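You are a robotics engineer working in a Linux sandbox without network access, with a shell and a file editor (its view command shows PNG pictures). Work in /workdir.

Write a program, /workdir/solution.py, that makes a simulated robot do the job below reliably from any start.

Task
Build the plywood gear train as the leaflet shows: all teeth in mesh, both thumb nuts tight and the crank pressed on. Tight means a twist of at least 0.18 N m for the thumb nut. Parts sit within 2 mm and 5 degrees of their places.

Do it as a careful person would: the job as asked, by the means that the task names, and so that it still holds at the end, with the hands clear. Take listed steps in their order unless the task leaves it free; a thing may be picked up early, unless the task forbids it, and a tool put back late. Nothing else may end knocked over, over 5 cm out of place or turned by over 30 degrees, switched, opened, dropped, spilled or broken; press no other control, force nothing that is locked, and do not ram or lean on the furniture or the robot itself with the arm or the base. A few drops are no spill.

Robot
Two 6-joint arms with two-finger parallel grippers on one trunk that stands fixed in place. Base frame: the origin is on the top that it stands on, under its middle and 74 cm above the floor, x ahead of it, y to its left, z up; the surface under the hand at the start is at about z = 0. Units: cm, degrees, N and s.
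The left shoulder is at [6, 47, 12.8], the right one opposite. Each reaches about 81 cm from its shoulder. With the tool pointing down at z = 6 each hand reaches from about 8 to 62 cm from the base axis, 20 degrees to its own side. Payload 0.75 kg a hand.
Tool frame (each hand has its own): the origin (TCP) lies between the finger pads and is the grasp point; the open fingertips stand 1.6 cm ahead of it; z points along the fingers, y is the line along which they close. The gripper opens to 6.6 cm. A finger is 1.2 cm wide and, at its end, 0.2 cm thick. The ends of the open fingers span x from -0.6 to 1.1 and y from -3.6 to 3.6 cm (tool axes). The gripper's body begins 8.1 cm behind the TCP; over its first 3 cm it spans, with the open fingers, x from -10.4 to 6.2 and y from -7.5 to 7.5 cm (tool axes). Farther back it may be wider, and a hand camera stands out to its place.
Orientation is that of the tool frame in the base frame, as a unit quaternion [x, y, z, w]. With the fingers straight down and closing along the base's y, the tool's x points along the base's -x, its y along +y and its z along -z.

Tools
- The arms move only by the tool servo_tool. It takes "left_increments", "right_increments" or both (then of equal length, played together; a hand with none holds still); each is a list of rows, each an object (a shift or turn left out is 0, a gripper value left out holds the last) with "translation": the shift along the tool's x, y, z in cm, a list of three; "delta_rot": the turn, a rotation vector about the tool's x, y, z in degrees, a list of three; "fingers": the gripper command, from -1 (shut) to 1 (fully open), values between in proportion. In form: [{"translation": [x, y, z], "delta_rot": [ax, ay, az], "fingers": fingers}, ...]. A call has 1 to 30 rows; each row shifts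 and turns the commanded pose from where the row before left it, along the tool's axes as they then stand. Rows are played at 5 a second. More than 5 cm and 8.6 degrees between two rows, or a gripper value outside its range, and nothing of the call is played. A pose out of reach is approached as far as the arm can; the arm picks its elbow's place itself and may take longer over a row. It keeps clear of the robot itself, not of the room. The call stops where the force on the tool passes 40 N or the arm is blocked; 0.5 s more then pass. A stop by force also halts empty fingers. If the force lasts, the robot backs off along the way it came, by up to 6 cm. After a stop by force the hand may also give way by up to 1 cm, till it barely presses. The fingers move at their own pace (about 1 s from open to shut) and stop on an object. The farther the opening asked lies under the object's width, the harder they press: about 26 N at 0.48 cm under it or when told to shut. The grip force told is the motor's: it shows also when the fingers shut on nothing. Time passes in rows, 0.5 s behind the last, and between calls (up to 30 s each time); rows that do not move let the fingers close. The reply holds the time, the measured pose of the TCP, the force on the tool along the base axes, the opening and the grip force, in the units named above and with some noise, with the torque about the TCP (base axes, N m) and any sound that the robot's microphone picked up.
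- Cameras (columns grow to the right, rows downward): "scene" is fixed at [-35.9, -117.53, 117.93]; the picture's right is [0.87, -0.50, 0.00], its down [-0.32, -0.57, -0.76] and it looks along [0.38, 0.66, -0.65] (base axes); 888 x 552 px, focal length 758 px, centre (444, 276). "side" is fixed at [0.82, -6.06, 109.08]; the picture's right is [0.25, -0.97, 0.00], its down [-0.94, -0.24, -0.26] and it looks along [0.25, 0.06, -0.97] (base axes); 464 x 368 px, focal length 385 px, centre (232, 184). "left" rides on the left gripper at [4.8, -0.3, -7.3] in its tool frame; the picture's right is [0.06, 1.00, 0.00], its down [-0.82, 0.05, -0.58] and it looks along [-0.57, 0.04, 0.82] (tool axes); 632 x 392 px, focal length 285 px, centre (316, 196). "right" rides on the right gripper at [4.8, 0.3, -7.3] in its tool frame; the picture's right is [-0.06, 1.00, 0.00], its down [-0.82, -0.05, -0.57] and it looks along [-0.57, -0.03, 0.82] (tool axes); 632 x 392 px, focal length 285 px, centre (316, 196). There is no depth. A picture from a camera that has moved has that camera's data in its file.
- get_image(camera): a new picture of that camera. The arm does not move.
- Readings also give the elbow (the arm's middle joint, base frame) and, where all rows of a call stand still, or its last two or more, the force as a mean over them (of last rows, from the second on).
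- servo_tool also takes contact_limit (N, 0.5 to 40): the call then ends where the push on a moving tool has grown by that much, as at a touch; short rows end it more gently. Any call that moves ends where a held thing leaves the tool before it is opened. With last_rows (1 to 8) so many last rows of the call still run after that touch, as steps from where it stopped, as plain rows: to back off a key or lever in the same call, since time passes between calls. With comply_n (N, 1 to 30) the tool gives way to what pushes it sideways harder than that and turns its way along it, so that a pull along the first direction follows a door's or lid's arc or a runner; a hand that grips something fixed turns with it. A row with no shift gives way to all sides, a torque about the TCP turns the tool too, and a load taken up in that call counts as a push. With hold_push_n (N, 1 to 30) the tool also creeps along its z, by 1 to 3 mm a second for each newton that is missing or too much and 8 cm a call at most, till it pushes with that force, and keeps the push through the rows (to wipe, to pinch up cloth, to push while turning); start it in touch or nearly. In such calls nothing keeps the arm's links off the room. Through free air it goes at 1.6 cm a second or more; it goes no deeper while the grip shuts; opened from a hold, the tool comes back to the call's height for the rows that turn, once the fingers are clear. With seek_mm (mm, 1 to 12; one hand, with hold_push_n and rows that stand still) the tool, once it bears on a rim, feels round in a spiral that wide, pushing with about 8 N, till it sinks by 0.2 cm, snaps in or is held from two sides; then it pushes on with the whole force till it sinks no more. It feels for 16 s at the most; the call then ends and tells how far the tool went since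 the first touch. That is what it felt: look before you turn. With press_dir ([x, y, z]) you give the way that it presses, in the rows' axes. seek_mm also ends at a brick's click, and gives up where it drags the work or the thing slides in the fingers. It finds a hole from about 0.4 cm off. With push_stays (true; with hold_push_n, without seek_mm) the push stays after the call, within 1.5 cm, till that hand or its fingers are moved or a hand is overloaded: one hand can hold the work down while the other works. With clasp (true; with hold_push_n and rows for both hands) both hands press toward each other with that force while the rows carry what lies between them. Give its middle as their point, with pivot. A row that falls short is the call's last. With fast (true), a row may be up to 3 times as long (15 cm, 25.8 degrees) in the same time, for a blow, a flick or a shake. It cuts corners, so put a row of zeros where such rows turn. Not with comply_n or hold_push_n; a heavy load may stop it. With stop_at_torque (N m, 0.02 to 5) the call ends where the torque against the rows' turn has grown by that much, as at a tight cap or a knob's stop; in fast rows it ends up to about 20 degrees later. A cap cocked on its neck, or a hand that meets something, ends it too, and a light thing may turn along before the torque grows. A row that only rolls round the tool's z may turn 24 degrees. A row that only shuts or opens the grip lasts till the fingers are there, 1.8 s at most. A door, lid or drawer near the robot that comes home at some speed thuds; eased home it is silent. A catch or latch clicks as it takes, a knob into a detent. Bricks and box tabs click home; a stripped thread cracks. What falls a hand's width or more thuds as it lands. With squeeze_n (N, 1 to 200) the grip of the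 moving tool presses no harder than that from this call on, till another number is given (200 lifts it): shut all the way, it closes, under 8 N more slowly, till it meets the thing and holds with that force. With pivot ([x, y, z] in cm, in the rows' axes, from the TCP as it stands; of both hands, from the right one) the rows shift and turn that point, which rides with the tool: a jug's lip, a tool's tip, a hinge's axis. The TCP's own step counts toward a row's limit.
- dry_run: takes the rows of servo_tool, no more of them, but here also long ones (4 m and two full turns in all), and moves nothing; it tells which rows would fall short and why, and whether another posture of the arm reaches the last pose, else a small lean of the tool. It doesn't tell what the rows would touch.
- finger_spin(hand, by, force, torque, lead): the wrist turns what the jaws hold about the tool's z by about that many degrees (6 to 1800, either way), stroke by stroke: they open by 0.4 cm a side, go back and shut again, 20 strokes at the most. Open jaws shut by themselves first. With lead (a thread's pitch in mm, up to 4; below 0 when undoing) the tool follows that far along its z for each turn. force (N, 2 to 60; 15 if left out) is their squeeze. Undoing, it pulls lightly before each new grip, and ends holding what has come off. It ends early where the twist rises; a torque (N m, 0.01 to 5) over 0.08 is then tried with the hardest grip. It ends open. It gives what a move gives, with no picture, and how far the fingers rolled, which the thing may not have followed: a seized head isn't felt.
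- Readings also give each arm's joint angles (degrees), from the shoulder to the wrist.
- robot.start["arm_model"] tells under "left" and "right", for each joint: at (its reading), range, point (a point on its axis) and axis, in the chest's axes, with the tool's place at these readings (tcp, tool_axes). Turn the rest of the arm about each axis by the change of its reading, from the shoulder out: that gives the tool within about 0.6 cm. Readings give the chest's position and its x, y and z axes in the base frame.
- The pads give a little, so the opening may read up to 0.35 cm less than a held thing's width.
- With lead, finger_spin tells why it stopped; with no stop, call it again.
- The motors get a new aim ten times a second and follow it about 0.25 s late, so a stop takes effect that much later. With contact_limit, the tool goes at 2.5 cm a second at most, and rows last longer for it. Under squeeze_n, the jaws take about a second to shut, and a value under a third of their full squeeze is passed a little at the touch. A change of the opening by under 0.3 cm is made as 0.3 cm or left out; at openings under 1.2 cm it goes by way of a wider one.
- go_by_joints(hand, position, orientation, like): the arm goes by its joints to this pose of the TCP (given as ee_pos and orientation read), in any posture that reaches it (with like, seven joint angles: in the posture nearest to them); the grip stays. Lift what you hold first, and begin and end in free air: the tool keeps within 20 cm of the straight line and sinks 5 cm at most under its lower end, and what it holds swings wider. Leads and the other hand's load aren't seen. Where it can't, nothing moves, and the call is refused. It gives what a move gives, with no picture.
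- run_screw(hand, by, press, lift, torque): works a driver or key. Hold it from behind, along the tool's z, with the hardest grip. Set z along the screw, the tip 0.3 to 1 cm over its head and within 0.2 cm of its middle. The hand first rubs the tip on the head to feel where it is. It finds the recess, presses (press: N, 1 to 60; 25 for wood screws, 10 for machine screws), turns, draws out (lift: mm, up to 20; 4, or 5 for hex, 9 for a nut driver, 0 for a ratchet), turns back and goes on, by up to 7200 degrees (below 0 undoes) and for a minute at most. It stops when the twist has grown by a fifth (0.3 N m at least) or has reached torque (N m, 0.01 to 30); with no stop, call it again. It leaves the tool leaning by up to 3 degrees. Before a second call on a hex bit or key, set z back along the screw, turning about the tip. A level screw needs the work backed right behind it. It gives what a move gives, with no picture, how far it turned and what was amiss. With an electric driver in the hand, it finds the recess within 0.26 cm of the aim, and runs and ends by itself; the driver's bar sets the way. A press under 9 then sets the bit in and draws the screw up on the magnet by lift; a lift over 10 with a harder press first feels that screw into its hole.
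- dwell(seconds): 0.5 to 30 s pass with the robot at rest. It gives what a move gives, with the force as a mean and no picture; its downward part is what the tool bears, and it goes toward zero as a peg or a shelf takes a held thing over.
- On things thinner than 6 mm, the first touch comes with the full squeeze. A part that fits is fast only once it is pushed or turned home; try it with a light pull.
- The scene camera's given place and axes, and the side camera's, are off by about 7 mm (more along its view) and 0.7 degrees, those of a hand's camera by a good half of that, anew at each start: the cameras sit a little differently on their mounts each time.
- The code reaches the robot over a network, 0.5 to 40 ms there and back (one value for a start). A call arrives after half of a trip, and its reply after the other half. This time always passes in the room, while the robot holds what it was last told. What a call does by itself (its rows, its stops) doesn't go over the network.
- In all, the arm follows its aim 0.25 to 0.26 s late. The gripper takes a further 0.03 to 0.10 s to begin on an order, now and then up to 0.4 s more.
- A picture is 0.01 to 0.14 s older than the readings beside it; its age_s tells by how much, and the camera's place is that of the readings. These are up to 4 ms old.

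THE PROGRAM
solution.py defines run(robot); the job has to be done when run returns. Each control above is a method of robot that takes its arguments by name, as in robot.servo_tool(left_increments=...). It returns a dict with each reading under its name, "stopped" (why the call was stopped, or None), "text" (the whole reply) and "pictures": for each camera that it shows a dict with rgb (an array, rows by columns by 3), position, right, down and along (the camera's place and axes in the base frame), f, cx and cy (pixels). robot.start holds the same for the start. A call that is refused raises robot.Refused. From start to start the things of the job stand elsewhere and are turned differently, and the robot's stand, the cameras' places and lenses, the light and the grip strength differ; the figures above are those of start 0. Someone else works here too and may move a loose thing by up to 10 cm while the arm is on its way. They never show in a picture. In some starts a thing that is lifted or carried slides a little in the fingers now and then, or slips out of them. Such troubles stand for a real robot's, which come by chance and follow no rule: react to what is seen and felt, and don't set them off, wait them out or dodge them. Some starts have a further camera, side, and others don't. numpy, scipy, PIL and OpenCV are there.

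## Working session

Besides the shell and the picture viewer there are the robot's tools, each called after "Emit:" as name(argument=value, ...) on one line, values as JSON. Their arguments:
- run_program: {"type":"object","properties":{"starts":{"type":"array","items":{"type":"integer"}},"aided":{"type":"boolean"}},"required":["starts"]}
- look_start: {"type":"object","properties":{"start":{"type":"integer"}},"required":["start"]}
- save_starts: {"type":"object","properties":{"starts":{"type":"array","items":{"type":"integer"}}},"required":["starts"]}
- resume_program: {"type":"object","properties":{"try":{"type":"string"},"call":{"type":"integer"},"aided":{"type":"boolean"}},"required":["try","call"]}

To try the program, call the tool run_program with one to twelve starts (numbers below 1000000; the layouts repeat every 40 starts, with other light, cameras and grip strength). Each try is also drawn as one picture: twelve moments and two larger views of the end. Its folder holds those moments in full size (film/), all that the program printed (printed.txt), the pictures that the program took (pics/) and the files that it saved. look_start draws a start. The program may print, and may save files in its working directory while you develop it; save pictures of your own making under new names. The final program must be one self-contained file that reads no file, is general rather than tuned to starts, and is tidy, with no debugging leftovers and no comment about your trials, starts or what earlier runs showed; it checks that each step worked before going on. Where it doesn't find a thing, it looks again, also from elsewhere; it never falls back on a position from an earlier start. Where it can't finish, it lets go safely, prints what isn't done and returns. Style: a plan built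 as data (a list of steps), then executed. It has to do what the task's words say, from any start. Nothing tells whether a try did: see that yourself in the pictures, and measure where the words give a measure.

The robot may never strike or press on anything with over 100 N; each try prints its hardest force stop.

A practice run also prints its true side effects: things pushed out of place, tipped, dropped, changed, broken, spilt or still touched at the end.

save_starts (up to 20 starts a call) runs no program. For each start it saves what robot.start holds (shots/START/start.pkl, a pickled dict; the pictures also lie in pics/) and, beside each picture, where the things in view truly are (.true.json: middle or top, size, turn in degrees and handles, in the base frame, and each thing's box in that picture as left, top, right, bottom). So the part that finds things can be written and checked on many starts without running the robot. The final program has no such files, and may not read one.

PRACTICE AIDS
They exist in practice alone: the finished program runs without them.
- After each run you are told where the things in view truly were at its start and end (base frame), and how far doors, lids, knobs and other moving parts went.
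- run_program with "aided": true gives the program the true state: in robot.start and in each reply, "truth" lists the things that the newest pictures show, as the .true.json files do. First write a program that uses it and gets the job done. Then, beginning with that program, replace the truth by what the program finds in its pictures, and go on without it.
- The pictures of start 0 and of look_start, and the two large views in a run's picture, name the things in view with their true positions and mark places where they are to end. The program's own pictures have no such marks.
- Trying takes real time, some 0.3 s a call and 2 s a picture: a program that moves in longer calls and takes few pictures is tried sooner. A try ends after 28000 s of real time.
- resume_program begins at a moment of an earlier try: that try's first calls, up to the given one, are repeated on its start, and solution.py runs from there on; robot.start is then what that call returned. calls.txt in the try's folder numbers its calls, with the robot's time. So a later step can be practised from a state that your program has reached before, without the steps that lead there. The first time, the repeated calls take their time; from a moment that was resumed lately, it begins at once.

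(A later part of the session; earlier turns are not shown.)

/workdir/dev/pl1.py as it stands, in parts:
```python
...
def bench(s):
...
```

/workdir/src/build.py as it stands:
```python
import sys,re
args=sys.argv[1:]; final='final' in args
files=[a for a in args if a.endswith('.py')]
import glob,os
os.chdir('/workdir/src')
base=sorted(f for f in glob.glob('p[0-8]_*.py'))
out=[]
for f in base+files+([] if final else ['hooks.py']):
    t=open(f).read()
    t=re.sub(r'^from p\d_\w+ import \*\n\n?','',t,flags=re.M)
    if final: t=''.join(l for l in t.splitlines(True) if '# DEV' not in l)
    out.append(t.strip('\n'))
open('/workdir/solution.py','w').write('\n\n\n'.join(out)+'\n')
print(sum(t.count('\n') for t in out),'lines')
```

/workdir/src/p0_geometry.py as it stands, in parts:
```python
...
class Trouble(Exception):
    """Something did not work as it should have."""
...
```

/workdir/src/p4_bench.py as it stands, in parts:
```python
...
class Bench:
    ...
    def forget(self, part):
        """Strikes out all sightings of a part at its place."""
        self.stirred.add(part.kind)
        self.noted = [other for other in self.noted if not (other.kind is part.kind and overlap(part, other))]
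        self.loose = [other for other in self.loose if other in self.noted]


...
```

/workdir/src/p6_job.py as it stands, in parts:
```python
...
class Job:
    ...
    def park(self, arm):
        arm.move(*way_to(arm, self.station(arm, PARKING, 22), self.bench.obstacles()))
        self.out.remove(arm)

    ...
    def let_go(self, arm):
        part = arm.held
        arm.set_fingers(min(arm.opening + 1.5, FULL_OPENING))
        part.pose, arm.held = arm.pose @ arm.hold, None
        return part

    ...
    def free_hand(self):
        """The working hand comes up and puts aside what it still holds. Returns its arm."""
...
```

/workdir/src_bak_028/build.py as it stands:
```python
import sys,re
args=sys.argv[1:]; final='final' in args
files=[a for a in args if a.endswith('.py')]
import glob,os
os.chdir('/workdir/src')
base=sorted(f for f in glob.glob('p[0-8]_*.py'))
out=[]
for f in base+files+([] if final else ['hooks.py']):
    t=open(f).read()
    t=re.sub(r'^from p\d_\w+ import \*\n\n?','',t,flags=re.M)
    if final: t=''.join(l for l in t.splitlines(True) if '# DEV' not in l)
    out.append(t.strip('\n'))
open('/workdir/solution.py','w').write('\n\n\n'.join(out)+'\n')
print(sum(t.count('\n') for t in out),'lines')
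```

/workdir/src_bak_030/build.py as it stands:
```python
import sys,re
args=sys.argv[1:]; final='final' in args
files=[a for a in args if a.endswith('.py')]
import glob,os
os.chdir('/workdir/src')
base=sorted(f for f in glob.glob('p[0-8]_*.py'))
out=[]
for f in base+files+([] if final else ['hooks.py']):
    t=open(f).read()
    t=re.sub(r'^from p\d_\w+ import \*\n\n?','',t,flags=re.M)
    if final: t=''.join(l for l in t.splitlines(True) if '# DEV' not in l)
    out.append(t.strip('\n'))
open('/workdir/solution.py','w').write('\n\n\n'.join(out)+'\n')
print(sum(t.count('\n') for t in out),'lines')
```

```bash
cd /workdir; cat src/p6_job.py
```

```text
from p5_ways import *

# ---------------------------------------------------------------- the job


@dataclass
class Step:
    """Something to do with a part on a peg. Its seat is the height of its underside above the plate."""
    action: str
    part: str
    peg: str
    seat: float = 0.0
    tilts: tuple = (0, 10, 20, -12)  # of the hand that mounts it
    spin: float = None               # the way it faces on the plate, if that is given
    mesh: tuple = None               # its teeth, the gear that they engage, and that gear's teeth
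    threaded: bool = False

    def __str__(self):
        return f"{self.action} the {self.part} on the {self.peg}"


PLAN = [
    Step("mount", "short spacer", "middle axle"),
    Step("mount", "tall spacer", "right axle"),
    Step("mount", "yellow gear", "left axle"),
    Step("mount", "blue gear", "front axle", mesh=(14, "yellow gear", 20)),
    Step("mount", "green gear", "middle axle", 1.1, mesh=(20, "yellow gear", 10)),
    Step("mount", "red gear", "right axle", 2.2, mesh=(18, "green gear", 10)),
    Step("mount", "pillar", "left stud"),
    Step("mount", "pillar", "right stud"),
    Step("mount", "bridge", "studs", 4.1, tilts=(0, 10, 20, 30), spin=0),
    Step("mount", "thumb nut", "left stud", 4.7, tilts=(0,), threaded=True),
    Step("tighten", "thumb nut", "left stud", 4.7),
    Step("mount", "thumb nut", "right stud", 4.7, tilts=(0,), threaded=True),
    Step("tighten", "thumb nut", "right stud", 4.7),
    Step("mount", "crank", "shaft", 3.05, tilts=(0, 10), spin=-90),
    Step("press", "crank", "shaft", 3.05, spin=-90),
]

# Where the left hand looks from, as x, y, yaw and tilt; the right hand mirrors it.
LOOKOUTS = [(28, 48, -85, 0), (29, 35, -85, 0), (28, 22, -80, 0), (24, 9, -80, 0), (12, 24, 0, -12)]
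MORE_LOOKOUTS = [(44, 42, 0, 8), (44, 22, 0, 8), (32, 16, 0, 0), (20, 12, 0, 0), (14, 6, -80, 0), (4, 22, -70, 0),
                 (24, 40, 0, -12)]
PARKING = (28, 47, 0, 0)
SEATED, TIGHT = 0.08, 0.21  # twists of a nut in N m, beyond the wrist's friction
SWING = 150                 # the wrist rolls so far to either side in a stroke
PITCH = 0.1                 # of the studs' thread


class Job:
    def __init__(self, robot):
        self.robot, self.bench = robot, Bench()
        self.arms = [Arm(robot, side) for side in ("left", "right")]
        self.out = list(self.arms)  # the arms that are not parked

    # ------------------------------------------------------------ getting about

    def station(self, arm, stop, height):
        x, y, yaw, tilt = stop
        return frame((x, y * arm.sign, height), attitude(yaw * arm.sign, tilt))

    def park(self, arm):
        arm.move(*way_to(arm, self.station(arm, PARKING, 22), self.bench.obstacles()))
        self.out.remove(arm)

    def travel(self, arm, goal, **options):
        for other in [other for other in self.out if other is not arm]:
            self.park(other)
        self.out = [arm]
        arm.move(*way_to(arm, goal, self.bench.obstacles()), **options)

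    def look(self, arm):
        """The view from where a hand stands. The hand learns from it where it is and how it holds its part."""
        shot = arm.photograph()
        if arm.held and not arm.refit_hold(shot):
            raise Trouble(f"the {arm.held.kind.name} is not in the hand as it should be")
        return self.bench.locate(arm, shot)

    # ------------------------------------------------------------ finding things

    def tour(self, arm, stops):
        for stop in stops:
            self.travel(arm, self.station(arm, stop, 26), opening=FULL_OPENING)
            yield arm.photograph()

    def survey(self):
        bench, shots = self.bench, {}
        for arm in self.arms[::-1]:
            shots[arm] = list(self.tour(arm, LOOKOUTS))
            arm.calibrate(shots[arm])
        bench.find_plate(shots)
        if bench.plate is None:
            for arm in self.arms:
                shots[arm] += self.tour(arm, MORE_LOOKOUTS[2:5])
            bench.find_plate(shots)
        if bench.plate is None:
            raise Trouble("the plate was not found")
        views = [bench.locate(arm, shot) for arm in self.arms for shot in shots[arm]]
        bench.find_leaflet(views)
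        for view in views:
            bench.register(view)
        self.search(MORE_LOOKOUTS)
        LOG('survey', bench.plate[:2, 3], [(p.kind.name, p.pose[:3, 3].round(1).tolist(), round(float(p.trust), 2)) for p in bench.loose])  # DEV

    def search(self, stops):
        """Looks from one place after another for as long as a part is missing."""
        for arm in sorted(self.arms, key=lambda arm: arm not in self.out):
            for stop in stops:
                if not self.bench.missing():
                    return
                LOG('search', [k.name for k in self.bench.missing()])  # DEV
                self.travel(arm, self.station(arm, stop, 26), opening=FULL_OPENING)
                self.bench.register(self.look(arm))

    def look_round(self, arm):
        """Looks for what is missing, first from several sides about the place where a hand is."""
        for part in self.bench.noted:
            part.trust = min(part.trust, 0.3 + 0.1 * part.trust)
        tools = [frame(arm.pose[:3, 3] * (1, 1, 0) + turn(Z, yaw) @ (-7, 0, 21), attitude(yaw, tilt))
                 for yaw in range(0, 360, 30) for tilt in (-6, 12)]
        while tools:
            cost, k = cheapest(arm, tools, FULL_OPENING, self.bench.obstacles())
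            if not np.isfinite(cost):
                break
            self.travel(arm, tools[k], opening=FULL_OPENING)
            self.bench.register(self.look(arm))
            tools = [tool for tool in tools if self.bench.missing() and apart(tool, tools[k])[1] > 80]
        self.search(LOOKOUTS + MORE_LOOKOUTS)

    # ------------------------------------------------------------ taking and setting down

    def check_on(self, arm, part, tool):
        """Looks where exactly a part lies that a hand is about to take with some pose of its tool."""
        if not self.bench.refit(self.look(arm), part):
            self.bench.forget(part)
            arm.shunned.append(tool)
            raise Trouble(f"the {part.kind.name} is no longer where it was")

    def take(self, transfer):
        """Takes a part up. Returns False if it turns out to lie so that a new plan is needed."""
        arm, part, bench = transfer.arm, transfer.part, self.bench
        pinch, planned = transfer.pinch, replace(part)
        _, tool = transfer.grip(bench.obstacles(part))
        self.travel(arm, backed(tool, BACK_OFF), opening=pinch.opening)
        self.check_on(arm, part, tool)
        cost, tool = transfer.grip(bench.obstacles(part))
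        if not np.isfinite(cost) or not part.lies_like(planned):
            return False
        arm.move(backed(tool, 4), tool, step=1.5)
        self.check_on(arm, part, tool)
        if not part.lies_like(planned):
            arm.move(backed(tool, BACK_OFF), step=2)
            return False
        tool = min(grips(part, pinch, transfer.tilt), key=lambda grip: apart(grip, tool)[1])
        if arm.settle(tool, [FINGERTIP], 0.12, upward=0.6) < 0.4:
            arm.set_fingers(0)
        LOG('  closed', arm.opening, pinch.width)  # DEV
        if abs(arm.opening - pinch.width + 0.15) > 0.5:
            arm.set_fingers(pinch.opening)
            arm.shunned.append(tool)
            raise Trouble(f"the hand did not get hold of the {part.kind.name}")
        arm.held, arm.hold = part, part.hold_in(arm.pose, pinch)
        bench.forget(part)
        bench.forget(planned)
        arm.shift(2 * Z)
        return True

    def let_go(self, arm):
        part = arm.held
        arm.set_fingers(min(arm.opening + 1.5, FULL_OPENING))
        part.pose, arm.held = arm.pose @ arm.hold, None
        return part

    def choose(self, arm, goals):
        """The goal to which a hand brings its part most easily."""
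        cost, k = cheapest(arm, [goal @ inv(arm.hold) for goal in goals], min(arm.opening + 1.5, FULL_OPENING),
                           self.bench.obstacles(), [carry(arm.hold, arm.held.kind.points)], margin=0)
        if not np.isfinite(cost):
            raise Trouble(f"the {arm.side} hand cannot get there with the {arm.held.kind.name}")
        return goals[k]

    def set_down(self, arm, goals):
        goal = self.choose(arm, goals)
        self.travel(arm, shifted(goal, 2.5 * Z) @ inv(arm.hold))
        shot = arm.photograph()
        arm.refit_hold(shot)
        self.bench.locate(arm, shot)
        arm.move(shifted(goal, -0.05 * Z) @ inv(arm.hold), step=0.8)
        part = self.let_go(arm)
        part.pose = levelled(part.pose)
        part.pose = shifted(part.pose, -Z * part.floor)
        self.bench.lay(part)
        arm.move(backed(arm.pose, BACK_OFF), step=2)

    # ------------------------------------------------------------ mounting

    def goals(self, step):
        """The poses in which a step's part may end."""
        seat = self.bench.plate @ frame((*PEGS[step.peg][:2], step.seat))
        if step.spin is not None:
            return [spun(seat, step.spin)]
        if not step.mesh:
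            return [spun(seat, spin) for spin in range(0, 360, 12)]
        teeth, name, other_teeth = step.mesh
        other = inv(seat) @ next(part.pose for part in self.bench.mounted if part.kind.name == name)
        towards = heading(other[:3, 3])
        phase = (towards + 180 - heading(other[:3, 0])) * other_teeth / 360
        return [spun(seat, towards + (k + phase - 0.5) * 360 / teeth) for k in range(teeth)]

    def aim(self, arm, step, height, slack=0.0):
        """The pose of the tool that holds its part at a height over the plate, in line with the nearest goal.

        Within slack of that line the part stays where it is."""
        held = arm.pose @ arm.hold
        goal = min(self.goals(step), key=lambda goal: apart(goal, held)[1])
        if not arm.held.kind.period:
            goal = spun(goal, heading(inv(goal)[:3, :3] @ held[:3, 0]))
        aside = (held - goal)[:3, 3] * (1, 1, 0)
        return shifted(goal, unit(aside) * min(length(aside), slack) + Z * (height - step.seat)) @ inv(arm.hold)

    def height(self, arm):
        """Of the held part's underside over the plate."""
        return (arm.pose @ arm.hold)[2, 3] - PLATE_TOP

    def sink(self, arm, step, height):
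        """Inches the held part down past a height, as long as it follows. Returns whether it gets there."""
        for k in range(4):
            before = self.height(arm)
            slack = 0.12 * (before < PEGS[step.peg][2] - 0.3)
            arm.inch(self.aim(arm, step, max(height - 0.35, before - 0.75), slack), arm.hold[:3, 3])
            LOG('  sink', round(self.height(arm) - height, 2), (arm.pose @ arm.hold)[:2, 3] - self.goals(step)[0][:2, 3], arm.force)  # DEV
            if self.height(arm) < height or k and self.height(arm) > before - 0.12:
                break
        return self.height(arm) < height

    def seen_level(self, arm):
        """Whether the held part is seen to be level, as it is when a peg is in its bore."""
        self.look(arm)
        LOG('  level', round(angle_between((arm.pose @ arm.hold)[:3, 2], Z), 1), round(self.height(arm), 2))  # DEV
        return angle_between((arm.pose @ arm.hold)[:3, 2], Z) < 5

    def thread(self, arm, step, feel):
        """Tries to get the held part onto the tip of its peg, with feel also by feeling round. Returns whether it is on."""
        tip = PEGS[step.peg][2]
        entered = tip - (0.3 if step.threaded else 0.5)
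        arm.move(self.aim(arm, step, tip + 0.7), step=0.6)
        self.look(arm)
        arm.settle(self.aim(arm, step, tip + 0.35), carry(arm.hold, arm.held.kind.points), 0.08)
        if not self.sink(arm, step, entered) and feel and self.seen_level(arm) and self.height(arm) > entered + 0.1:
            arm.push(6, seek_mm=3)
            LOG('  seek', round(self.height(arm) - tip, 2), (arm.pose @ arm.hold)[:2, 3] - self.goals(step)[0][:2, 3])  # DEV
        return self.seen_level(arm) and self.height(arm) < entered + 0.1

    def lower(self, arm, step):
        """Lowers the held part along its peg. Returns whether it gets to its seat."""
        arm.move(self.aim(arm, step, step.seat + (1.0 if step.mesh else 0.4)), step=0.6)
        if step.mesh:
            self.look(arm)
            arm.settle(self.aim(arm, step, step.seat + 0.95, 0.12), carry(arm.hold, arm.held.kind.points), 0.1, 0.15)
        if self.sink(arm, step, step.seat + 0.2):
            return True
        if self.seen_level(arm) and self.height(arm) > step.seat + 0.2:
            arm.push(5, rocking=3 if step.mesh else 0)
            LOG('  pushed', round(self.height(arm) - step.seat, 2))  # DEV
        return self.seen_level(arm) and self.height(arm) < step.seat + 0.25

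    def place(self, arm, step):
        """Brings the held part to its seat, a nut onto its thread. Returns whether it is then seen to sit there."""
        tip = PEGS[step.peg][2]
        for attempt in range(7):
            goal = self.choose(arm, self.goals(step))
            self.travel(arm, shifted(goal, Z * (tip + 2.2 - step.seat)) @ inv(arm.hold))
            self.look(arm)
            arm.heard = ""
            if self.thread(arm, step, attempt and step.peg != "studs") and (step.threaded or self.lower(arm, step)):
                break
            LOG('RETRY', step)  # DEV
            arm.shift(Z * (tip + 1.5 - self.height(arm)), step=0.6)
        else:
            raise Trouble(f"the {step.part} does not go onto the {step.peg}")
        if step.threaded:
            arm.roll(SWING - arm.posture.roll, 12, stop_at_torque=SEATED)
        self.let_go(arm)
        arm.shift(Z * max(tip + 1 - step.seat, 3), step=1.5)
        return self.accept(arm, step)

    def accept(self, arm, step):
        """Takes note of the part that was left on a step's peg. Returns whether it is seen to sit right."""
        bench, kind, seat = self.bench, KINDS[step.part], self.goals(step)[0]
        seen = bench.inspect(self.look(arm), kind, seat)
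        if seen is None:
            raise Trouble(f"the {step.part} is not to be seen on the {step.peg}")
        askew = step.spin is not None and apart(levelled(seen), seat)[1] > 3.5
        if askew or seen[2, 3] - seat[2, 3] > (0.85 if step.threaded else 0.25):
            bench.lay(Part(kind, seen))
            return False
        bench.mounted.append(Part(kind, frame((seen if step.threaded else seat)[:3, 3], levelled(seen)[:3, :3])))
        bench.stirred.discard(kind)
        return True

    def mount(self, step):
        """Brings a step's part to its seat or nearer to it. Returns whether the step is done."""
        bench, goals = self.bench, self.goals(step)
        parts = [part for part in bench.loose if part.kind.name == step.part]
        plans = (plan_transfer(self.arms, part, goals, step.tilts, bench.obstacles(part))
                 for part in sorted(parts, key=lambda part: -part.pose[1, 3]))
        transfer = next(filter(None, plans), None)
        if transfer is None:
            raise Trouble(f"no way was found to bring the {step.part}" if parts else f"the {step.part} was not found")
        LOG('transfer', step.part, stance(transfer.part.pose), transfer.part.pose[:3, 3].round(1), transfer.arm.side, transfer.tilt, transfer.pinch.width, round(transfer.cost, 1), transfer.goals is goals)  # DEV
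        if not self.take(transfer):
            return False
        if transfer.goals is goals:
            return self.place(transfer.arm, step)
        self.set_down(transfer.arm, transfer.goals)
        return False

    # ------------------------------------------------------------ fastening

    def reach_over(self, step):
        """Brings a hand over the part that is mounted on a step's peg. Returns the arm and the part."""
        seat = self.goals(step)[0]
        part = min((part for part in self.bench.mounted if part.kind.name == step.part),
                   key=lambda part: apart(part.pose, seat)[0])
        options = [(arm, *Transfer(arm, part, pinch).grip(self.bench.obstacles(part)))
                   for arm, pinch in product(self.arms, part.pinches)]
        arm, _, tool = min(options, key=lambda option: option[1] + 3 * (option[0] not in self.out))
        if length((tool - arm.pose)[:2, 3]) > 1.5:
            self.travel(arm, backed(tool, 3), opening=part.kind.pinches[0].opening)
            self.look(arm)
        return arm, part

    def rise_and_check(self, arm, step, part):
        """Returns whether a part that a hand has worked on is seen to be down on its seat."""
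        arm.shift(3 * Z)
        seat = frame(self.goals(step)[0][:3, 3], part.pose[:3, :3])
        seen = self.bench.inspect(self.look(arm), part.kind, seat)
        if seen is None:
            raise Trouble(f"the {step.part} is not to be seen on the {step.peg}")
        part.pose = levelled(seen)
        return seen[2, 3] - seat[2, 3] < 0.15

    def regrip(self, arm, nut, careful):
        """Rolls the open hand back and takes the nut anew. Returns the friction that was felt in the wrist."""
        pinch = nut.kind.pinches[0]
        arm.set_fingers(pinch.opening)
        if careful:
            arm.shift(Z * max(0.0, nut.pose[2, 3] + 2 - carry(arm.pose, FINGERTIP)[2]))
        arm.roll(-30 * round((SWING + arm.posture.roll) / 30))
        friction = abs(arm.torque)
        if careful:
            self.look(arm)
        grip = frame(nut.pose[:3, 3] + Z * (FINGERTIP[2] + 0.5), attitude(heading(-arm.pose[:3, 0])))
        arm.settle(grip, [FINGERTIP], 0.13, upward=0.9)
        arm.set_fingers(0)
        arm.relax()
        return friction

    def twist(self, arm, friction):
        """Turns a nut that has met its seat on in small steps. Returns the twist that it has borne."""
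        twists, width = [0.0, 0.0], arm.opening
        while len(twists) < 20 and max(twists[:-4], default=0) < 0.12 and arm.opening > width - 0.15:
            arm.roll(4, 2.5)
            twists.append(arm.torque - friction)
            LOG('   twist', round(arm.torque, 2), round(arm.posture.roll, 1), arm.opening)  # DEV
        return sorted(twists)[-2]

    def tighten(self, step):
        """Runs a nut down stroke by stroke and twists it. Returns whether it is felt and seen to be tight."""
        (arm, nut), frictions, seated = self.reach_over(step), [], False
        for stroke in range(16):
            slipped = arm.opening < nut.kind.pinches[0].width - 0.3
            frictions.append(self.regrip(arm, nut, slipped or not stroke))
            if not seated:
                seated = arm.roll(SWING - arm.posture.roll, 12, stop_at_torque=SEATED)
                LOG('  stroke', round(carry(arm.pose, FINGERTIP)[2] - 6.5, 2), round(arm.torque, 2), round(frictions[-1], 2), round(arm.posture.roll), arm.opening, self.robot.log[-1][2][arm.side + '_grip_force'], bool(seated))  # DEV
                nut.pose[2, 3] = max(PLATE_TOP + step.seat, nut.pose[2, 3] - PITCH * SWING / 180)
                continue
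            twist = self.twist(arm, np.median(frictions))
            LOG('  twisted', round(twist, 2), np.median(frictions))  # DEV
            if twist > TIGHT:
                arm.set_fingers(nut.kind.pinches[0].opening)
                return self.rise_and_check(arm, step, nut)
            seated = twist > SEATED
        raise Trouble(f"the {step.part} does not come tight")

    def press(self, step):
        """Presses on the crank's hub with a fingertip either side of the shaft. Returns whether it is home."""
        arm, crank = self.reach_over(step)
        axes = attitude(heading(-arm.pose[:3, 0]))
        on_hub = frame(carry(crank.pose, Z * crank.kind.body[0].span[1]) - axes @ FINGERTIP, axes)
        arm.settle(shifted(on_hub, Z), [FINGERTIP], 0.3, upward=1)
        arm.set_fingers(1.55)
        self.look(arm)
        arm.settle(shifted(on_hub, 0.3 * Z), [FINGERTIP], 0.07)
        for _ in range(2):
            arm.inch(shifted(on_hub, -0.1 * Z), FINGERTIP)
        LOG('  on hub', carry(inv(crank.pose), carry(arm.pose, FINGERTIP)), arm.force, arm.opening)  # DEV
        for newtons in (15, 22, 30):
            arm.push(newtons)
            LOG('  press', newtons, carry(inv(crank.pose), carry(arm.pose, FINGERTIP)), arm.force, arm.opening, arm.heard)  # DEV
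            if "snap" in arm.heard:
                break
        return self.rise_and_check(arm, step, crank) and "snap" in arm.heard

    # ------------------------------------------------------------ carrying out a step

    def free_hand(self):
        """The working hand comes up and puts aside what it still holds. Returns its arm."""
        arm = self.out[-1]
        arm.play([{}] * 3)
        if arm.opening < 0.8:
            arm.held = None
        if not arm.held:
            arm.set_fingers(min(arm.opening + 1, FULL_OPENING))
            arm.move(backed(arm.pose, np.clip(TRAVEL - arm.pose[2, 3], 0, BACK_OFF)), step=1.5)
        arm.shift(Z * max(0.0, TRAVEL + 3 - arm.pose[2, 3]))
        if arm.held:
            part, obstacles = Part(arm.held.kind, arm.pose @ arm.hold), self.bench.obstacles()
            spots = free_spots(part, part.pose, [arm], obstacles)
            self.set_down(arm, [pose for spot in spots[:6] for pose in lying_poses(part, spot)])
        return arm

    def recover(self, step):
        """Sees how things stand after trouble. Returns whether the step's part has ended on its seat after all."""
        arm = self.free_hand()
        if step.action == "mount" and length((arm.pose - self.goals(step)[0])[:2, 3]) < 5:
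            with suppress(Trouble):
                return self.accept(arm, step)
        self.look_round(arm)
        return False

    def perform(self, step):
        troubles, upset = 0, False
        for _ in range(16):
            try:
                if self.recover(step) if upset else getattr(self, step.action)(step):
                    return
                upset = False
            except Trouble as trouble:
                LOG('TROUBLE', trouble)  # DEV
                troubles, upset = troubles + 1, True
                if troubles > 5:
                    raise
        raise Trouble(f"the {step.part} does not stay in its place")

    def withdraw(self):
        """Frees and parks the hands."""
        with suppress(Trouble):
            self.free_hand()
        for arm in list(self.out):
            if arm.held:
                self.let_go(arm)
            with suppress(Trouble):
                self.park(arm)


def run(robot):
    job, to_do = Job(robot), list(PLAN)
    try:
        job.survey()
        while to_do:
            job.perform(to_do[0])
            to_do.pop(0)
    except (Trouble, robot.Refused) as trouble:
        print(f"Stopped, because {trouble}. Not done:", "; ".join(map(str, to_do)))
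    job.withdraw()
```

```bash
cd /workdir; python - <<'E'
import re
p='src/p6_job.py'; t=open(p).read()
t=t.replace('''        if transfer is None:
            raise Trouble(f"no way''','''        if transfer is None:
            for part in parts:
                bench.forget(part)
            raise Trouble(f"no way''')
t=t.replace('''        with suppress(Trouble):
            self.free_hand()
        for arm in list(self.out):
            if arm.held:
                self.let_go(arm)
            with suppress(Trouble):
                self.park(arm)''','''        with suppress(Trouble, self.robot.Refused):
            self.free_hand()
        for arm in list(self.out):
            with suppress(Trouble, self.robot.Refused):
                if arm.held:
                    self.let_go(arm)
                self.park(arm)''')
open(p,'w').write(t)
E
python src/build.py; cat dev/rs.py; ls runs | tail -30
```

```text
1946 lines
"""replays the start of a logged run through the current code as a smoke test"""
from rp import *
import p6_job as J
J.LOGS[:]=[lambda *a:print(*a) if a[0] in('survey','transfer') or 'refit' in str(a[0]) else 0]
r=Replay('/workdir/runs/'+sys.argv[1])
try: J.run(r)
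except End as e: print('end',e)
027_start19
027_start20
027_start21
027_start22
027_start23
027_start24
027_start7
028_start1
028_start10
028_start15
028_start25
028_start3
028_start9
029_start10
029_start15
029_start25
029_start3
029_start9
030_start26
030_start27
030_start28
030_start29
030_start30
030_start31
030_start32
030_start33
030_start34
030_start35
030_start36
030_start37
```

```bash
cd /workdir/dev; time python rs.py 030_start26 2>&1 | tail -8 | cut -c1-400
```

```text
  refit 1 323 0.88 [-0.06 -0.01  0.04  0.24  0.09  0.18] [50.12 -2.    1.36]
transfer thumb nut 1 [ 54.6 -17.8  -0. ] right 20 2.75 3.8 False
  refit 1 97 0.97 [ -0.15   0.22   0.22   0.23   0.15 -10.13] [ 54.48 -17.55   0.17]
  refit 1 96 1.0 [-0.01  0.05 -0.06 -0.05 -0.08 -0.2 ] [ 54.47 -17.5    0.11]
transfer thumb nut 1 [14.3  2.9  0. ] left 0 2.75 0.6 True
  refit 1 90 0.94 [ 0.25  0.07  0.09  0.33 -0.27  0.71] [14.58  3.    0.09]
  refit 1 94 0.98 [ 0.06 -0.04 -0.1  -0.06  0.01 -1.07] [14.64  2.95 -0.  ]
end 324
real	1m1.593s
user	1m0.697s
sys	0m0.471s
```

```bash
cd /workdir; cp -r src src_bak_031
```

```text
(no output)
```

Emit:
run_program(starts=[29,34,38,39,40,41,42,43,44,45,46,49])

```text
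start 29: the program ran to its end; ended at 732 s after 462 calls; force stops 0; side effects: none; picture: runs/031_start29/film.png
truly, at the start (base frame, cm): short spacer middle [25.5, 24.3, 0.6], turned 114.0 degrees; tall spacer middle [24.9, 34.2, 1.1], turned 169.0 degrees; black pillar middle [23.9, -36.5, 2.1], turned -147.0 degrees; black pillar middle [16.3, -24.2, 2.1], turned -154.0 degrees; blue gear middle [6.7, 16.6, 2.2], turned -150.0 degrees; yellow gear middle [38.4, 21.2, 0.9], turned 0.0 degrees; green gear middle [50.8, 34.1, 0.9], turned -13.0 degrees; red gear middle [13.2, -8.6, 0.9], turned -3.0 degrees; gear bridge middle [40.6, -1.8, 1.7], turned -90.0 degrees; thumb nut middle [24.4, -27.4, 0.7], turned -135.0 degrees; thumb nut middle [4.8, -16.4, 0.7], turned -5.0 degrees; orange crank middle [24.9, -15.7, 1.0], turned -50.0 degrees; bridge rest middle [40.6, -1.8, 0.7], turned -90.0 degrees; leaflet middle [57.4, 3.2, 13.3], turned -99.0 degrees
truly, at the end (base frame, cm): short spacer middle [30.0, 4.5, 2.4], turned 105.0 degrees; tall spacer middle [30.0, -1.1, 2.9], turned 175.0 degrees; black pillar middle [30.0, -6.2, 3.9], turned -75.0 degrees; black pillar middle [30.0, 16.1, 3.9], turned -154.0 degrees; blue gear middle [24.1, 7.1, 4.0], turned -150.0 degrees; yellow gear middle [30.0, 10.5, 2.7], turned -49.0 degrees; green gear middle [30.0, 4.5, 3.8], turned -46.0 degrees; red gear middle [30.0, -1.1, 4.9], turned -5.0 degrees; gear bridge middle [30.0, 5.0, 6.2], turned -90.0 degrees; thumb nut middle [30.0, -6.2, 7.2], turned -96.0 degrees; thumb nut middle [30.0, 16.2, 7.2], turned -59.0 degrees; orange crank middle [24.1, 5.9, 6.3], turned -90.0 degrees
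0 troubles

start 34: the program ran to its end; ended at 791 s after 505 calls; force stops 0; side effects: none; picture: runs/031_start34/film.png
truly, at the start (base frame, cm): short spacer middle [12.9, 18.4, 0.6], turned -155.0 degrees; tall spacer middle [17.5, 33.9, 1.1], turned -5.0 degrees; black pillar middle [17.3, -16.9, 2.1], turned -71.0 degrees; black pillar middle [47.3, -5.9, 2.1], turned -107.0 degrees; blue gear middle [10.5, 27.4, 2.2], turned 110.0 degrees; yellow gear middle [30.4, 24.7, 0.9], turned -86.0 degrees; green gear middle [43.5, 27.8, 0.9], turned 126.0 degrees; red gear middle [19.4, -35.6, 0.9], turned -105.0 degrees; gear bridge middle [40.1, -11.8, 1.7], turned -95.0 degrees; thumb nut middle [25.8, -19.7, 0.7], turned -143.0 degrees; thumb nut middle [2.2, -31.5, 0.7], turned -34.0 degrees; orange crank middle [46.5, -20.9, 1.0], turned -166.0 degrees; bridge rest middle [40.1, -11.8, 0.7], turned -95.0 degrees; leaflet middle [62.9, -1.8, 13.3], turned -96.0 degrees
truly, at the end (base frame, cm): short spacer middle [30.0, -0.5, 2.4], turned -154.0 degrees; tall spacer middle [30.0, -6.1, 2.9], turned 137.0 degrees; black pillar middle [30.0, -11.2, 3.9], turned -46.0 degrees; black pillar middle [30.0, 11.2, 3.9], turned -74.0 degrees; blue gear middle [24.1, 2.1, 4.0], turned 111.0 degrees; yellow gear middle [30.0, 5.5, 2.7], turned -108.0 degrees; green gear middle [30.0, -0.5, 3.8], turned 126.0 degrees; red gear middle [30.0, -6.1, 4.9], turned -100.0 degrees; gear bridge middle [30.0, 0.0, 6.2], turned -90.0 degrees; thumb nut middle [30.0, 11.2, 7.2], turned -134.0 degrees; thumb nut middle [30.0, -11.2, 7.2], turned -51.0 degrees; orange crank middle [24.1, 0.9, 6.3], turned -92.0 degrees; bridge rest middle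 [40.1, -11.8, 0.7], turned -95.0 degrees
1 troubles

start 38: the program ran to its end; ended at 738 s after 470 calls; force stops 0; side effects: none; picture: runs/031_start38/film.png
truly, at the start (base frame, cm): short spacer middle [40.1, 37.5, 0.6], turned -101.0 degrees; tall spacer middle [21.9, 22.6, 1.1], turned 105.0 degrees; black pillar middle [30.3, -11.7, 2.1], turned -170.0 degrees; black pillar middle [15.0, -13.5, 2.1], turned 178.0 degrees; blue gear middle [15.8, 25.3, 2.2], turned -175.0 degrees; yellow gear middle [36.2, 25.5, 0.9], turned 28.0 degrees; green gear middle [30.9, 45.2, 0.9], turned 8.0 degrees; red gear middle [23.9, -20.5, 0.9], turned 147.0 degrees; gear bridge middle [36.4, -0.6, 1.7], turned -93.0 degrees; thumb nut middle [8.8, 8.7, 0.7], turned -149.0 degrees; thumb nut middle [35.4, -20.6, 0.7], turned -18.0 degrees; orange crank middle [9.9, -20.8, 1.0], turned -63.0 degrees
truly, at the end (base frame, cm): short spacer middle [25.0, 4.5, 2.4], turned -113.0 degrees; tall spacer middle [25.0, -1.1, 2.9], turned 108.0 degrees; black pillar middle [25.0, 16.2, 3.9], turned 155.0 degrees; black pillar middle [25.0, -6.2, 3.9], turned -172.0 degrees; blue gear middle [19.1, 7.1, 4.0], turned -168.0 degrees; yellow gear middle [25.0, 10.5, 2.7], turned 36.0 degrees; green gear middle [25.0, 4.5, 3.8], turned -18.0 degrees; red gear middle [25.0, -1.1, 4.9], turned 160.0 degrees; gear bridge middle [25.0, 5.0, 6.2], turned -90.0 degrees; thumb nut middle [25.0, 16.2, 7.2], turned 168.0 degrees; thumb nut middle [25.0, -6.2, 7.2], turned 59.0 degrees; orange crank middle [19.1, 6.0, 6.3], turned -89.0 degrees
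0 troubles

start 39: the program ran to its end; ended at 858 s after 510 calls; force stops 0; side effects: none; picture: runs/031_start39/film.png
truly, at the start (base frame, cm): short spacer middle [10.5, 29.5, 0.6], turned 159.0 degrees; tall spacer middle [10.1, 22.6, 1.1], turned -5.0 degrees; black pillar middle [30.4, -42.0, 2.1], turned 170.0 degrees; black pillar middle [11.5, -25.6, 2.1], turned -85.0 degrees; blue gear middle [24.5, 42.7, 2.2], turned 178.0 degrees; yellow gear middle [19.9, 28.4, 0.9], turned -67.0 degrees; green gear middle [33.4, 31.2, 0.9], turned -135.0 degrees; red gear middle [20.8, -16.0, 0.9], turned -26.0 degrees; gear bridge middle [37.4, 2.5, 1.7], turned -99.0 degrees; thumb nut middle [27.5, -24.5, 0.7], turned -175.0 degrees; thumb nut middle [25.8, -34.5, 0.7], turned 127.0 degrees; orange crank middle [43.6, -14.2, 1.0], turned -174.0 degrees; bridge rest middle [37.4, 2.5, 0.7], turned -99.0 degrees; leaflet middle [60.9, 8.7, 13.3], turned -91.0 degrees
truly, at the end (base frame, cm): short spacer middle [25.0, 4.5, 2.4], turned 158.0 degrees; tall spacer middle [25.0, -1.1, 2.9], turned -6.0 degrees; black pillar middle [24.9, -6.2, 3.9], turned -154.0 degrees; black pillar middle [25.1, 16.2, 3.9], turned -135.0 degrees; blue gear middle [19.1, 7.1, 4.0], turned 164.0 degrees; yellow gear middle [25.0, 10.5, 2.7], turned -72.0 degrees; green gear middle [25.0, 4.5, 3.8], turned -145.0 degrees; red gear middle [25.0, -1.1, 4.9], turned -30.0 degrees; gear bridge middle [25.0, 5.0, 6.2], turned -90.0 degrees; thumb nut middle [25.0, 16.2, 7.2], turned -137.0 degrees; thumb nut middle [25.0, -6.2, 7.2], turned 144.0 degrees; orange crank middle [19.1, 6.0, 6.3], turned -90.0 degrees
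1 troubles

start 40: the program ran to its end; ended at 786 s after 481 calls; force stops 0; side effects: none; picture: runs/031_start40/film.png
truly, at the start (base frame, cm): short spacer middle [28.4, 14.0, 0.6], turned 21.0 degrees; tall spacer middle [28.4, 27.4, 1.1], turned -133.0 degrees; black pillar middle [21.4, -11.8, 2.1], turned -52.0 degrees; black pillar middle [16.8, -8.5, 2.1], turned -48.0 degrees; blue gear middle [23.8, 39.9, 2.2], turned 75.0 degrees; yellow gear middle [16.9, 4.9, 0.9], turned 124.0 degrees; green gear middle [38.7, 24.0, 0.9], turned 99.0 degrees; red gear middle [5.1, -28.7, 0.9], turned 130.0 degrees; gear bridge middle [48.7, 4.6, 1.7], turned -86.0 degrees; thumb nut middle [54.5, -24.2, 0.7], turned 37.0 degrees; thumb nut middle [35.1, -27.7, 0.7], turned -39.0 degrees; orange crank middle [47.6, -31.4, 1.0], turned -18.0 degrees; bridge rest middle [48.7, 4.6, 0.7], turned -86.0 degrees; leaflet middle [67.6, 3.1, 13.3], turned -92.0 degrees
truly, at the end (base frame, cm): short spacer middle [35.0, -5.5, 2.4], turned 9.0 degrees; tall spacer middle [35.0, -11.1, 2.9], turned -131.0 degrees; black pillar middle [35.0, -16.3, 3.9], turned -28.0 degrees; black pillar middle [35.0, 6.2, 3.9], turned -48.0 degrees; blue gear middle [29.1, -2.9, 4.0], turned 78.0 degrees; yellow gear middle [35.0, 0.5, 2.7], turned 96.0 degrees; green gear middle [35.0, -5.5, 3.8], turned 96.0 degrees; red gear middle [35.0, -11.1, 4.9], turned 136.0 degrees; gear bridge middle [35.0, -4.9, 6.2], turned -90.0 degrees; thumb nut middle [35.0, 6.2, 7.2], turned 64.0 degrees; thumb nut middle [35.0, -16.2, 7.2], turned -13.0 degrees; orange crank middle [29.1, -4.0, 6.3], turned -91.0 degrees
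0 troubles

start 41: the program ran to its end; ended at 802 s after 489 calls; force stops 0; side effects: none; picture: runs/031_start41/film.png
truly, at the start (base frame, cm): tall spacer middle [31.6, 35.8, 1.1], turned -173.0 degrees; black pillar middle [41.6, -38.2, 2.1], turned 44.0 degrees; black pillar middle [35.1, -38.2, 2.1], turned 46.0 degrees; blue gear middle [38.6, 32.8, 2.2], turned -124.0 degrees; yellow gear middle [45.4, 49.6, 0.9], turned 146.0 degrees; green gear middle [20.3, 33.6, 0.9], turned -23.0 degrees; red gear middle [28.7, -24.9, 0.9], turned 48.0 degrees; gear bridge middle [47.1, 11.7, 1.7], turned -67.0 degrees; thumb nut middle [37.3, -22.4, 0.7], turned 175.0 degrees; thumb nut middle [19.0, -42.2, 0.7], turned 152.0 degrees; orange crank middle [46.1, -6.6, 1.0], turned 116.0 degrees; bridge rest middle [47.1, 11.7, 0.7], turned -67.0 degrees; leaflet middle [65.7, -2.1, 13.3], turned -92.0 degrees
truly, at the end (base frame, cm): tall spacer middle [35.0, -1.1, 2.9], turned 162.0 degrees; black pillar middle [35.0, 16.2, 3.9], turned 44.0 degrees; black pillar middle [35.0, -6.2, 3.8], turned 106.0 degrees; blue gear middle [29.1, 7.1, 4.0], turned -123.0 degrees; yellow gear middle [35.0, 10.5, 2.7], turned 144.0 degrees; green gear middle [35.0, 4.5, 3.8], turned -54.0 degrees; red gear middle [35.0, -1.1, 4.9], turned 60.0 degrees; gear bridge middle [34.9, 5.0, 6.2], turned -90.0 degrees; thumb nut middle [35.0, 16.2, 7.2], turned -152.0 degrees; thumb nut middle [35.0, -6.2, 7.1], turned -179.0 degrees; orange crank middle [29.2, 5.9, 6.3], turned -87.0 degrees
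1 troubles

start 42: the program ran to its end; ended at 743 s after 472 calls; force stops 0; side effects: none; picture: runs/031_start42/film.png
truly, at the start (base frame, cm): short spacer middle [15.0, 23.2, 0.6], turned 61.0 degrees; tall spacer middle [43.5, 34.7, 1.1], turned -82.0 degrees; black pillar middle [24.1, -22.5, 2.1], turned -50.0 degrees; black pillar middle [15.8, -11.5, 2.1], turned -135.0 degrees; blue gear middle [15.1, 11.9, 2.2], turned -145.0 degrees; yellow gear middle [59.9, 20.7, 0.9], turned -77.0 degrees; green gear middle [28.4, 41.7, 0.9], turned 93.0 degrees; red gear middle [28.1, -44.8, 0.9], turned -82.0 degrees; gear bridge middle [46.1, 8.4, 1.7], turned -81.0 degrees; thumb nut middle [24.9, -17.9, 0.7], turned 101.0 degrees; thumb nut middle [32.8, -26.4, 0.7], turned -147.0 degrees; orange crank middle [50.6, -19.9, 1.0], turned -9.0 degrees; bridge rest middle [46.1, 8.4, 0.7], turned -81.0 degrees
truly, at the end (base frame, cm): short spacer middle [35.0, -0.5, 2.4], turned 60.0 degrees; tall spacer middle [35.0, -6.1, 2.9], turned -131.0 degrees; black pillar middle [35.0, -11.2, 3.9], turned -2.0 degrees; black pillar middle [35.0, 11.1, 3.9], turned -124.0 degrees; blue gear middle [29.1, 2.1, 4.0], turned -146.0 degrees; yellow gear middle [35.0, 5.5, 2.7], turned -145.0 degrees; green gear middle [35.0, -0.5, 3.8], turned 54.0 degrees; red gear middle [35.0, -6.1, 4.9], turned -38.0 degrees; gear bridge middle [35.0, -0.1, 6.2], turned -90.0 degrees; thumb nut middle [35.0, 11.2, 7.2], turned 120.0 degrees; thumb nut middle [35.0, -11.2, 7.2], turned -64.0 degrees; orange crank middle [29.1, 0.9, 6.3], turned -90.0 degrees
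0 troubles

start 43: the program ran to its end; ended at 790 s after 490 calls; force stops 0; side effects: none; picture: runs/031_start43/film.png
truly, at the start (base frame, cm): short spacer middle [51.5, 18.3, 0.6], turned 33.0 degrees; tall spacer middle [12.1, 33.5, 1.1], turned 9.0 degrees; black pillar middle [46.1, -26.0, 2.1], turned -99.0 degrees; black pillar middle [39.6, -18.5, 2.1], turned -87.0 degrees; blue gear middle [18.3, 12.6, 2.2], turned -30.0 degrees; yellow gear middle [35.7, 20.6, 0.9], turned 138.0 degrees; green gear middle [21.1, 26.2, 0.9], turned -10.0 degrees; red gear middle [10.0, -27.6, 0.9], turned -17.0 degrees; gear bridge middle [47.0, -8.2, 1.7], turned -106.0 degrees; thumb nut middle [30.4, -18.6, 0.7], turned 77.0 degrees; thumb nut middle [12.9, -10.3, 0.7], turned -158.0 degrees; orange crank middle [22.8, -10.7, 1.0], turned 82.0 degrees; bridge rest middle [47.0, -8.2, 0.7], turned -106.0 degrees; leaflet middle [65.6, 5.8, 13.3], turned -90.0 degrees
truly, at the end (base frame, cm): short spacer middle [35.0, -0.5, 2.4], turned 33.0 degrees; tall spacer middle [35.0, -6.1, 2.9], turned 45.0 degrees; black pillar middle [35.1, -11.2, 3.9], turned -26.0 degrees; black pillar middle [35.0, 11.1, 3.9], turned -81.0 degrees; blue gear middle [29.1, 2.1, 4.0], turned -27.0 degrees; yellow gear middle [35.0, 5.5, 2.7], turned 132.0 degrees; green gear middle [35.0, -0.5, 3.8], turned -11.0 degrees; red gear middle [35.0, -6.1, 4.9], turned -24.0 degrees; gear bridge middle [35.0, 0.1, 6.2], turned -90.0 degrees; thumb nut middle [35.0, -11.2, 7.2], turned 121.0 degrees; thumb nut middle [35.0, 11.2, 7.2], turned 148.0 degrees; orange crank middle [29.1, 1.0, 6.3], turned -90.0 degrees
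1 troubles

start 44: the program ran to its end; ended at 757 s after 480 calls; force stops 0; side effects: none; picture: runs/031_start44/film.png
truly, at the start (base frame, cm): short spacer middle [14.7, 2.7, 0.6], turned 139.0 degrees; tall spacer middle [11.4, 18.1, 1.1], turned 50.0 degrees; black pillar middle [26.3, -8.9, 2.1], turned 82.0 degrees; black pillar middle [4.1, -27.5, 2.1], turned 56.0 degrees; blue gear middle [47.6, 28.6, 2.2], turned 51.0 degrees; yellow gear middle [38.4, 44.1, 0.9], turned 145.0 degrees; green gear middle [4.6, 26.7, 0.9], turned -104.0 degrees; red gear middle [44.1, -14.7, 0.9], turned 127.0 degrees; gear bridge middle [41.6, 5.5, 1.7], turned -94.0 degrees; thumb nut middle [22.9, -16.7, 0.7], turned -26.0 degrees; thumb nut middle [28.7, -35.3, 0.7], turned -142.0 degrees; orange crank middle [13.4, -3.5, 1.0], turned 158.0 degrees; bridge rest middle [41.6, 5.5, 0.7], turned -94.0 degrees; leaflet middle [65.0, 3.4, 13.3], turned -87.0 degrees
truly, at the end (base frame, cm): black pillar middle [30.0, 21.1, 3.9], turned 94.0 degrees; black pillar middle [30.0, -1.2, 3.9], turned 58.0 degrees; blue gear middle [24.1, 12.1, 4.0], turned 57.0 degrees; yellow gear middle [30.0, 15.5, 2.7], turned 144.0 degrees; green gear middle [30.0, 9.5, 3.8], turned -108.0 degrees; red gear middle [30.0, 3.9, 4.9], turned 149.0 degrees; gear bridge middle [30.0, 10.0, 6.2], turned -90.0 degrees; thumb nut middle [30.0, 21.2, 7.2], turned 16.0 degrees; thumb nut middle [30.0, -1.2, 7.2], turned -37.0 degrees; orange crank middle [24.1, 11.0, 6.3], turned -90.0 degrees
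0 troubles

start 45: the program ran to its end; ended at 429 s after 349 calls; force stops 0; side effects: gear bridge is still touched; picture: runs/031_start45/film.png
truly, at the start (base frame, cm): short spacer middle [46.6, 13.5, 0.6], turned -169.0 degrees; tall spacer middle [12.8, 30.4, 1.1], turned 173.0 degrees; black pillar middle [17.7, -30.1, 2.1], turned -162.0 degrees; black pillar middle [17.4, -19.5, 2.1], turned -112.0 degrees; blue gear middle [42.8, 24.4, 2.2], turned -4.0 degrees; yellow gear middle [14.3, 15.8, 0.9], turned -160.0 degrees; green gear middle [24.3, 28.8, 0.9], turned -116.0 degrees; red gear middle [11.8, -3.1, 0.9], turned 175.0 degrees; gear bridge middle [42.1, -12.0, 1.7], turned -112.0 degrees; thumb nut middle [36.0, -33.3, 0.7], turned 169.0 degrees; thumb nut middle [46.1, -27.6, 0.7], turned 173.0 degrees; orange crank middle [27.5, -26.4, 1.0], turned 153.0 degrees; bridge rest middle [42.1, -12.0, 0.7], turned -112.0 degrees; leaflet middle [62.2, -8.0, 13.3], turned -86.0 degrees
truly, at the end (base frame, cm): short spacer middle [30.0, -0.5, 2.4], turned 154.0 degrees; tall spacer middle [30.0, -6.1, 2.9], turned -90.0 degrees; black pillar middle [30.0, -11.2, 3.9], turned -162.0 degrees; black pillar middle [30.0, 11.2, 3.9], turned -112.0 degrees; blue gear middle [24.1, 2.1, 4.0], turned 1.0 degrees; yellow gear middle [30.0, 5.5, 2.7], turned -157.0 degrees; green gear middle [30.0, -0.5, 3.8], turned -118.0 degrees; red gear middle [30.0, -6.1, 4.9], turned 177.0 degrees; gear bridge middle [28.9, -0.1, 11.9], turned -90.0 degrees; thumb nut middle [36.0, -33.3, 0.7], turned 169.0 degrees; thumb nut middle [46.1, -27.6, 0.7], turned 173.0 degrees; orange crank middle [27.5, -26.4, 1.0], turned 153.0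 degrees; bridge rest middle [42.1, -12.0, 0.7], turned -113.0 degrees; leaflet middle [62.2, -8.0, 13.3], turned -86.0 degrees
olution.py", line 1304, in cheapest
    return costs.min(), int(costs.argmin())
           ~~~~~~~~~^^
    return umr_minimum(a, axis, None, out, keepdims, initial, where)
ValueError: zero-size array to reduction operation minimum which has no identity

1 troubles

start 46: the program ran to its end; ended at 748 s after 460 calls; force stops 0; side effects: none; picture: runs/031_start46/film.png
truly, at the start (base frame, cm): short spacer middle [34.8, 36.3, 0.6], turned 158.0 degrees; tall spacer middle [16.3, 7.4, 1.1], turned -163.0 degrees; black pillar middle [49.2, -14.2, 2.1], turned 46.0 degrees; black pillar middle [18.2, -40.4, 2.1], turned -100.0 degrees; blue gear middle [16.3, 34.5, 2.2], turned -133.0 degrees; yellow gear middle [32.0, 47.8, 0.9], turned 170.0 degrees; green gear middle [36.4, 27.2, 0.9], turned 6.0 degrees; red gear middle [27.3, -29.9, 0.9], turned -150.0 degrees; gear bridge middle [45.0, 7.0, 1.7], turned -96.0 degrees; thumb nut middle [44.5, -28.3, 0.7], turned 41.0 degrees; thumb nut middle [18.3, 2.7, 0.7], turned 74.0 degrees; orange crank middle [9.1, -10.7, 1.0], turned -105.0 degrees; bridge rest middle [45.0, 7.0, 0.7], turned -96.0 degrees; leaflet middle [68.6, 8.2, 13.3], turned -96.0 degrees
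truly, at the end (base frame, cm): short spacer middle [35.0, 4.5, 2.4], turned 145.0 degrees; tall spacer middle [35.0, -1.1, 2.9], turned -163.0 degrees; black pillar middle [35.0, 16.2, 3.9], turned 46.0 degrees; black pillar middle [35.0, -6.3, 3.9], turned -29.0 degrees; blue gear middle [29.1, 7.1, 4.0], turned -126.0 degrees; yellow gear middle [35.0, 10.5, 2.7], turned 168.0 degrees; green gear middle [35.0, 4.5, 3.8], turned -13.0 degrees; red gear middle [35.0, -1.1, 4.9], turned -123.0 degrees; gear bridge middle [35.0, 5.0, 6.2], turned -90.0 degrees; thumb nut middle [35.0, -6.2, 7.2], turned 157.0 degrees; thumb nut middle [35.0, 16.2, 7.2], turned 92.0 degrees; orange crank middle [29.2, 5.9, 6.3], turned -89.0 degrees
0 troubles

start 49: the program ran to its end; ended at 834 s after 561 calls; force stops 0; side effects: none; picture: runs/031_start49/film.png
truly, at the start (base frame, cm): short spacer middle [10.6, 0.7, 0.6], turned -27.0 degrees; tall spacer middle [13.1, 15.4, 1.1], turned -39.0 degrees; black pillar middle [6.0, -12.2, 2.1], turned 164.0 degrees; black pillar middle [32.9, -38.9, 2.1], turned 70.0 degrees; blue gear middle [22.5, 21.7, 2.2], turned -120.0 degrees; yellow gear middle [33.9, 18.7, 0.9], turned 174.0 degrees; green gear middle [39.7, 34.0, 0.9], turned -83.0 degrees; red gear middle [27.9, -26.6, 0.9], turned -6.0 degrees; gear bridge middle [38.7, -2.3, 1.7], turned -94.0 degrees; thumb nut middle [2.6, -19.1, 0.7], turned 4.0 degrees; thumb nut middle [10.3, -14.5, 0.7], turned -84.0 degrees; orange crank middle [38.0, -30.1, 1.0], turned -85.0 degrees; bridge rest middle [38.7, -2.3, 0.7], turned -94.0 degrees; leaflet middle [57.8, -4.4, 13.3], turned -85.0 degrees
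truly, at the end (base frame, cm): short spacer middle [25.0, -5.5, 2.4], turned -21.0 degrees; tall spacer middle [25.0, -11.1, 2.9], turned -39.0 degrees; black pillar middle [25.0, 6.2, 3.9], turned 163.0 degrees; black pillar middle [25.0, -16.2, 3.9], turned 130.0 degrees; blue gear middle [19.1, -2.9, 4.0], turned -123.0 degrees; yellow gear middle [25.0, 0.5, 2.7], turned -180.0 degrees; green gear middle [25.0, -5.5, 3.8], turned -90.0 degrees; red gear middle [25.0, -11.1, 4.9], turned 20.0 degrees; gear bridge middle [25.0, -5.0, 6.2], turned -90.0 degrees; thumb nut middle [25.0, -16.2, 7.2], turned 29.0 degrees; thumb nut middle [25.0, 6.2, 7.2], turned 148.0 degrees; orange crank middle [19.1, -4.0, 6.3], turned -90.0 degrees
1 troubles
```

```bash
cd /workdir; python dev/g.py 031 'TROUBLE|REACH|REFUSED|RETRY|left the tool' | cut -c1-220; cat dev/g.py
```

```text
== 031_start29
429 RETRY mount the crank on the shaft
== 031_start34
51 RETRY mount the short spacer on the middle axle
142 STOPPED row 7 (left hand): the held thing left the tool
142 TROUBLE the left arm was stopped: stopped in row 7 (left hand): the held thing left the tool
== 031_start38
62 RETRY mount the tall spacer on the right axle
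== 031_start39
186 RETRY mount the pillar on the left stud
258 TROUBLE the thumb nut is no longer where it was
== 031_start40

== 031_start41
133 TROUBLE the red gear is no longer where it was
235 RETRY mount the bridge on the studs
== 031_start42

== 031_start43
24 TROUBLE the short spacer is no longer where it was
247 RETRY mount the bridge on the studs
== 031_start44
230 RETRY mount the bridge on the studs
241 RETRY mount the bridge on the studs
== 031_start45
245 RETRY mount the bridge on the studs
257 RETRY mount the bridge on the studs
276 RETRY mount the bridge on the studs
288 RETRY mount the bridge on the studs
306 RETRY mount the bridge on the studs
323 RETRY mount the bridge on the studs
346 RETRY mount the bridge on the studs
347 TROUBLE the bridge does not go onto the studs
== 031_start46

== 031_start49
25 TROUBLE the short spacer is no longer where it was
228 RETRY mount the bridge on the studs
313 STOPPED row 9 (left hand): the held thing left the tool
"""g.py RUN [from to] [regex] : capped view of dbg.txt"""
import sys,re,glob
a=sys.argv[1:]; lo,hi=(int(a[1]),int(a[2])) if len(a)>2 and a[1].isdigit() else (0,9999)
pat=a[-1] if len(a)>1 and not a[-1].isdigit() else '.'
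for d in sorted(glob.glob(f'/workdir/runs/{a[0]}*' if '_' not in a[0] else f'/workdir/runs/{a[0]}')):
    out=[]
    for l in open(d+'/dbg.txt'):
        m=re.match(r'\[(\d+) ',l)
        if m and lo<=int(m[1])<=hi and re.search(pat,l) and not re.search("'taken'|'stops so far|STATE" if pat!='STATE' else "xxxx",l):
            l=re.sub(r'^\[(\d+) \d+s\] +',r'\1 ',l.rstrip()); l=re.sub(r' \(the readings.*|; the commanded.*|servo_tool stopped in ','',l); l=re.sub(r' +',' ',l).replace('[ ','[').replace(' ]',']')
            out.append(re.sub(r'(?<![\d])0\.','.',l)[:130])
    print('==',d.split('/')[-1]); print('\n'.join(out[:60]))
```

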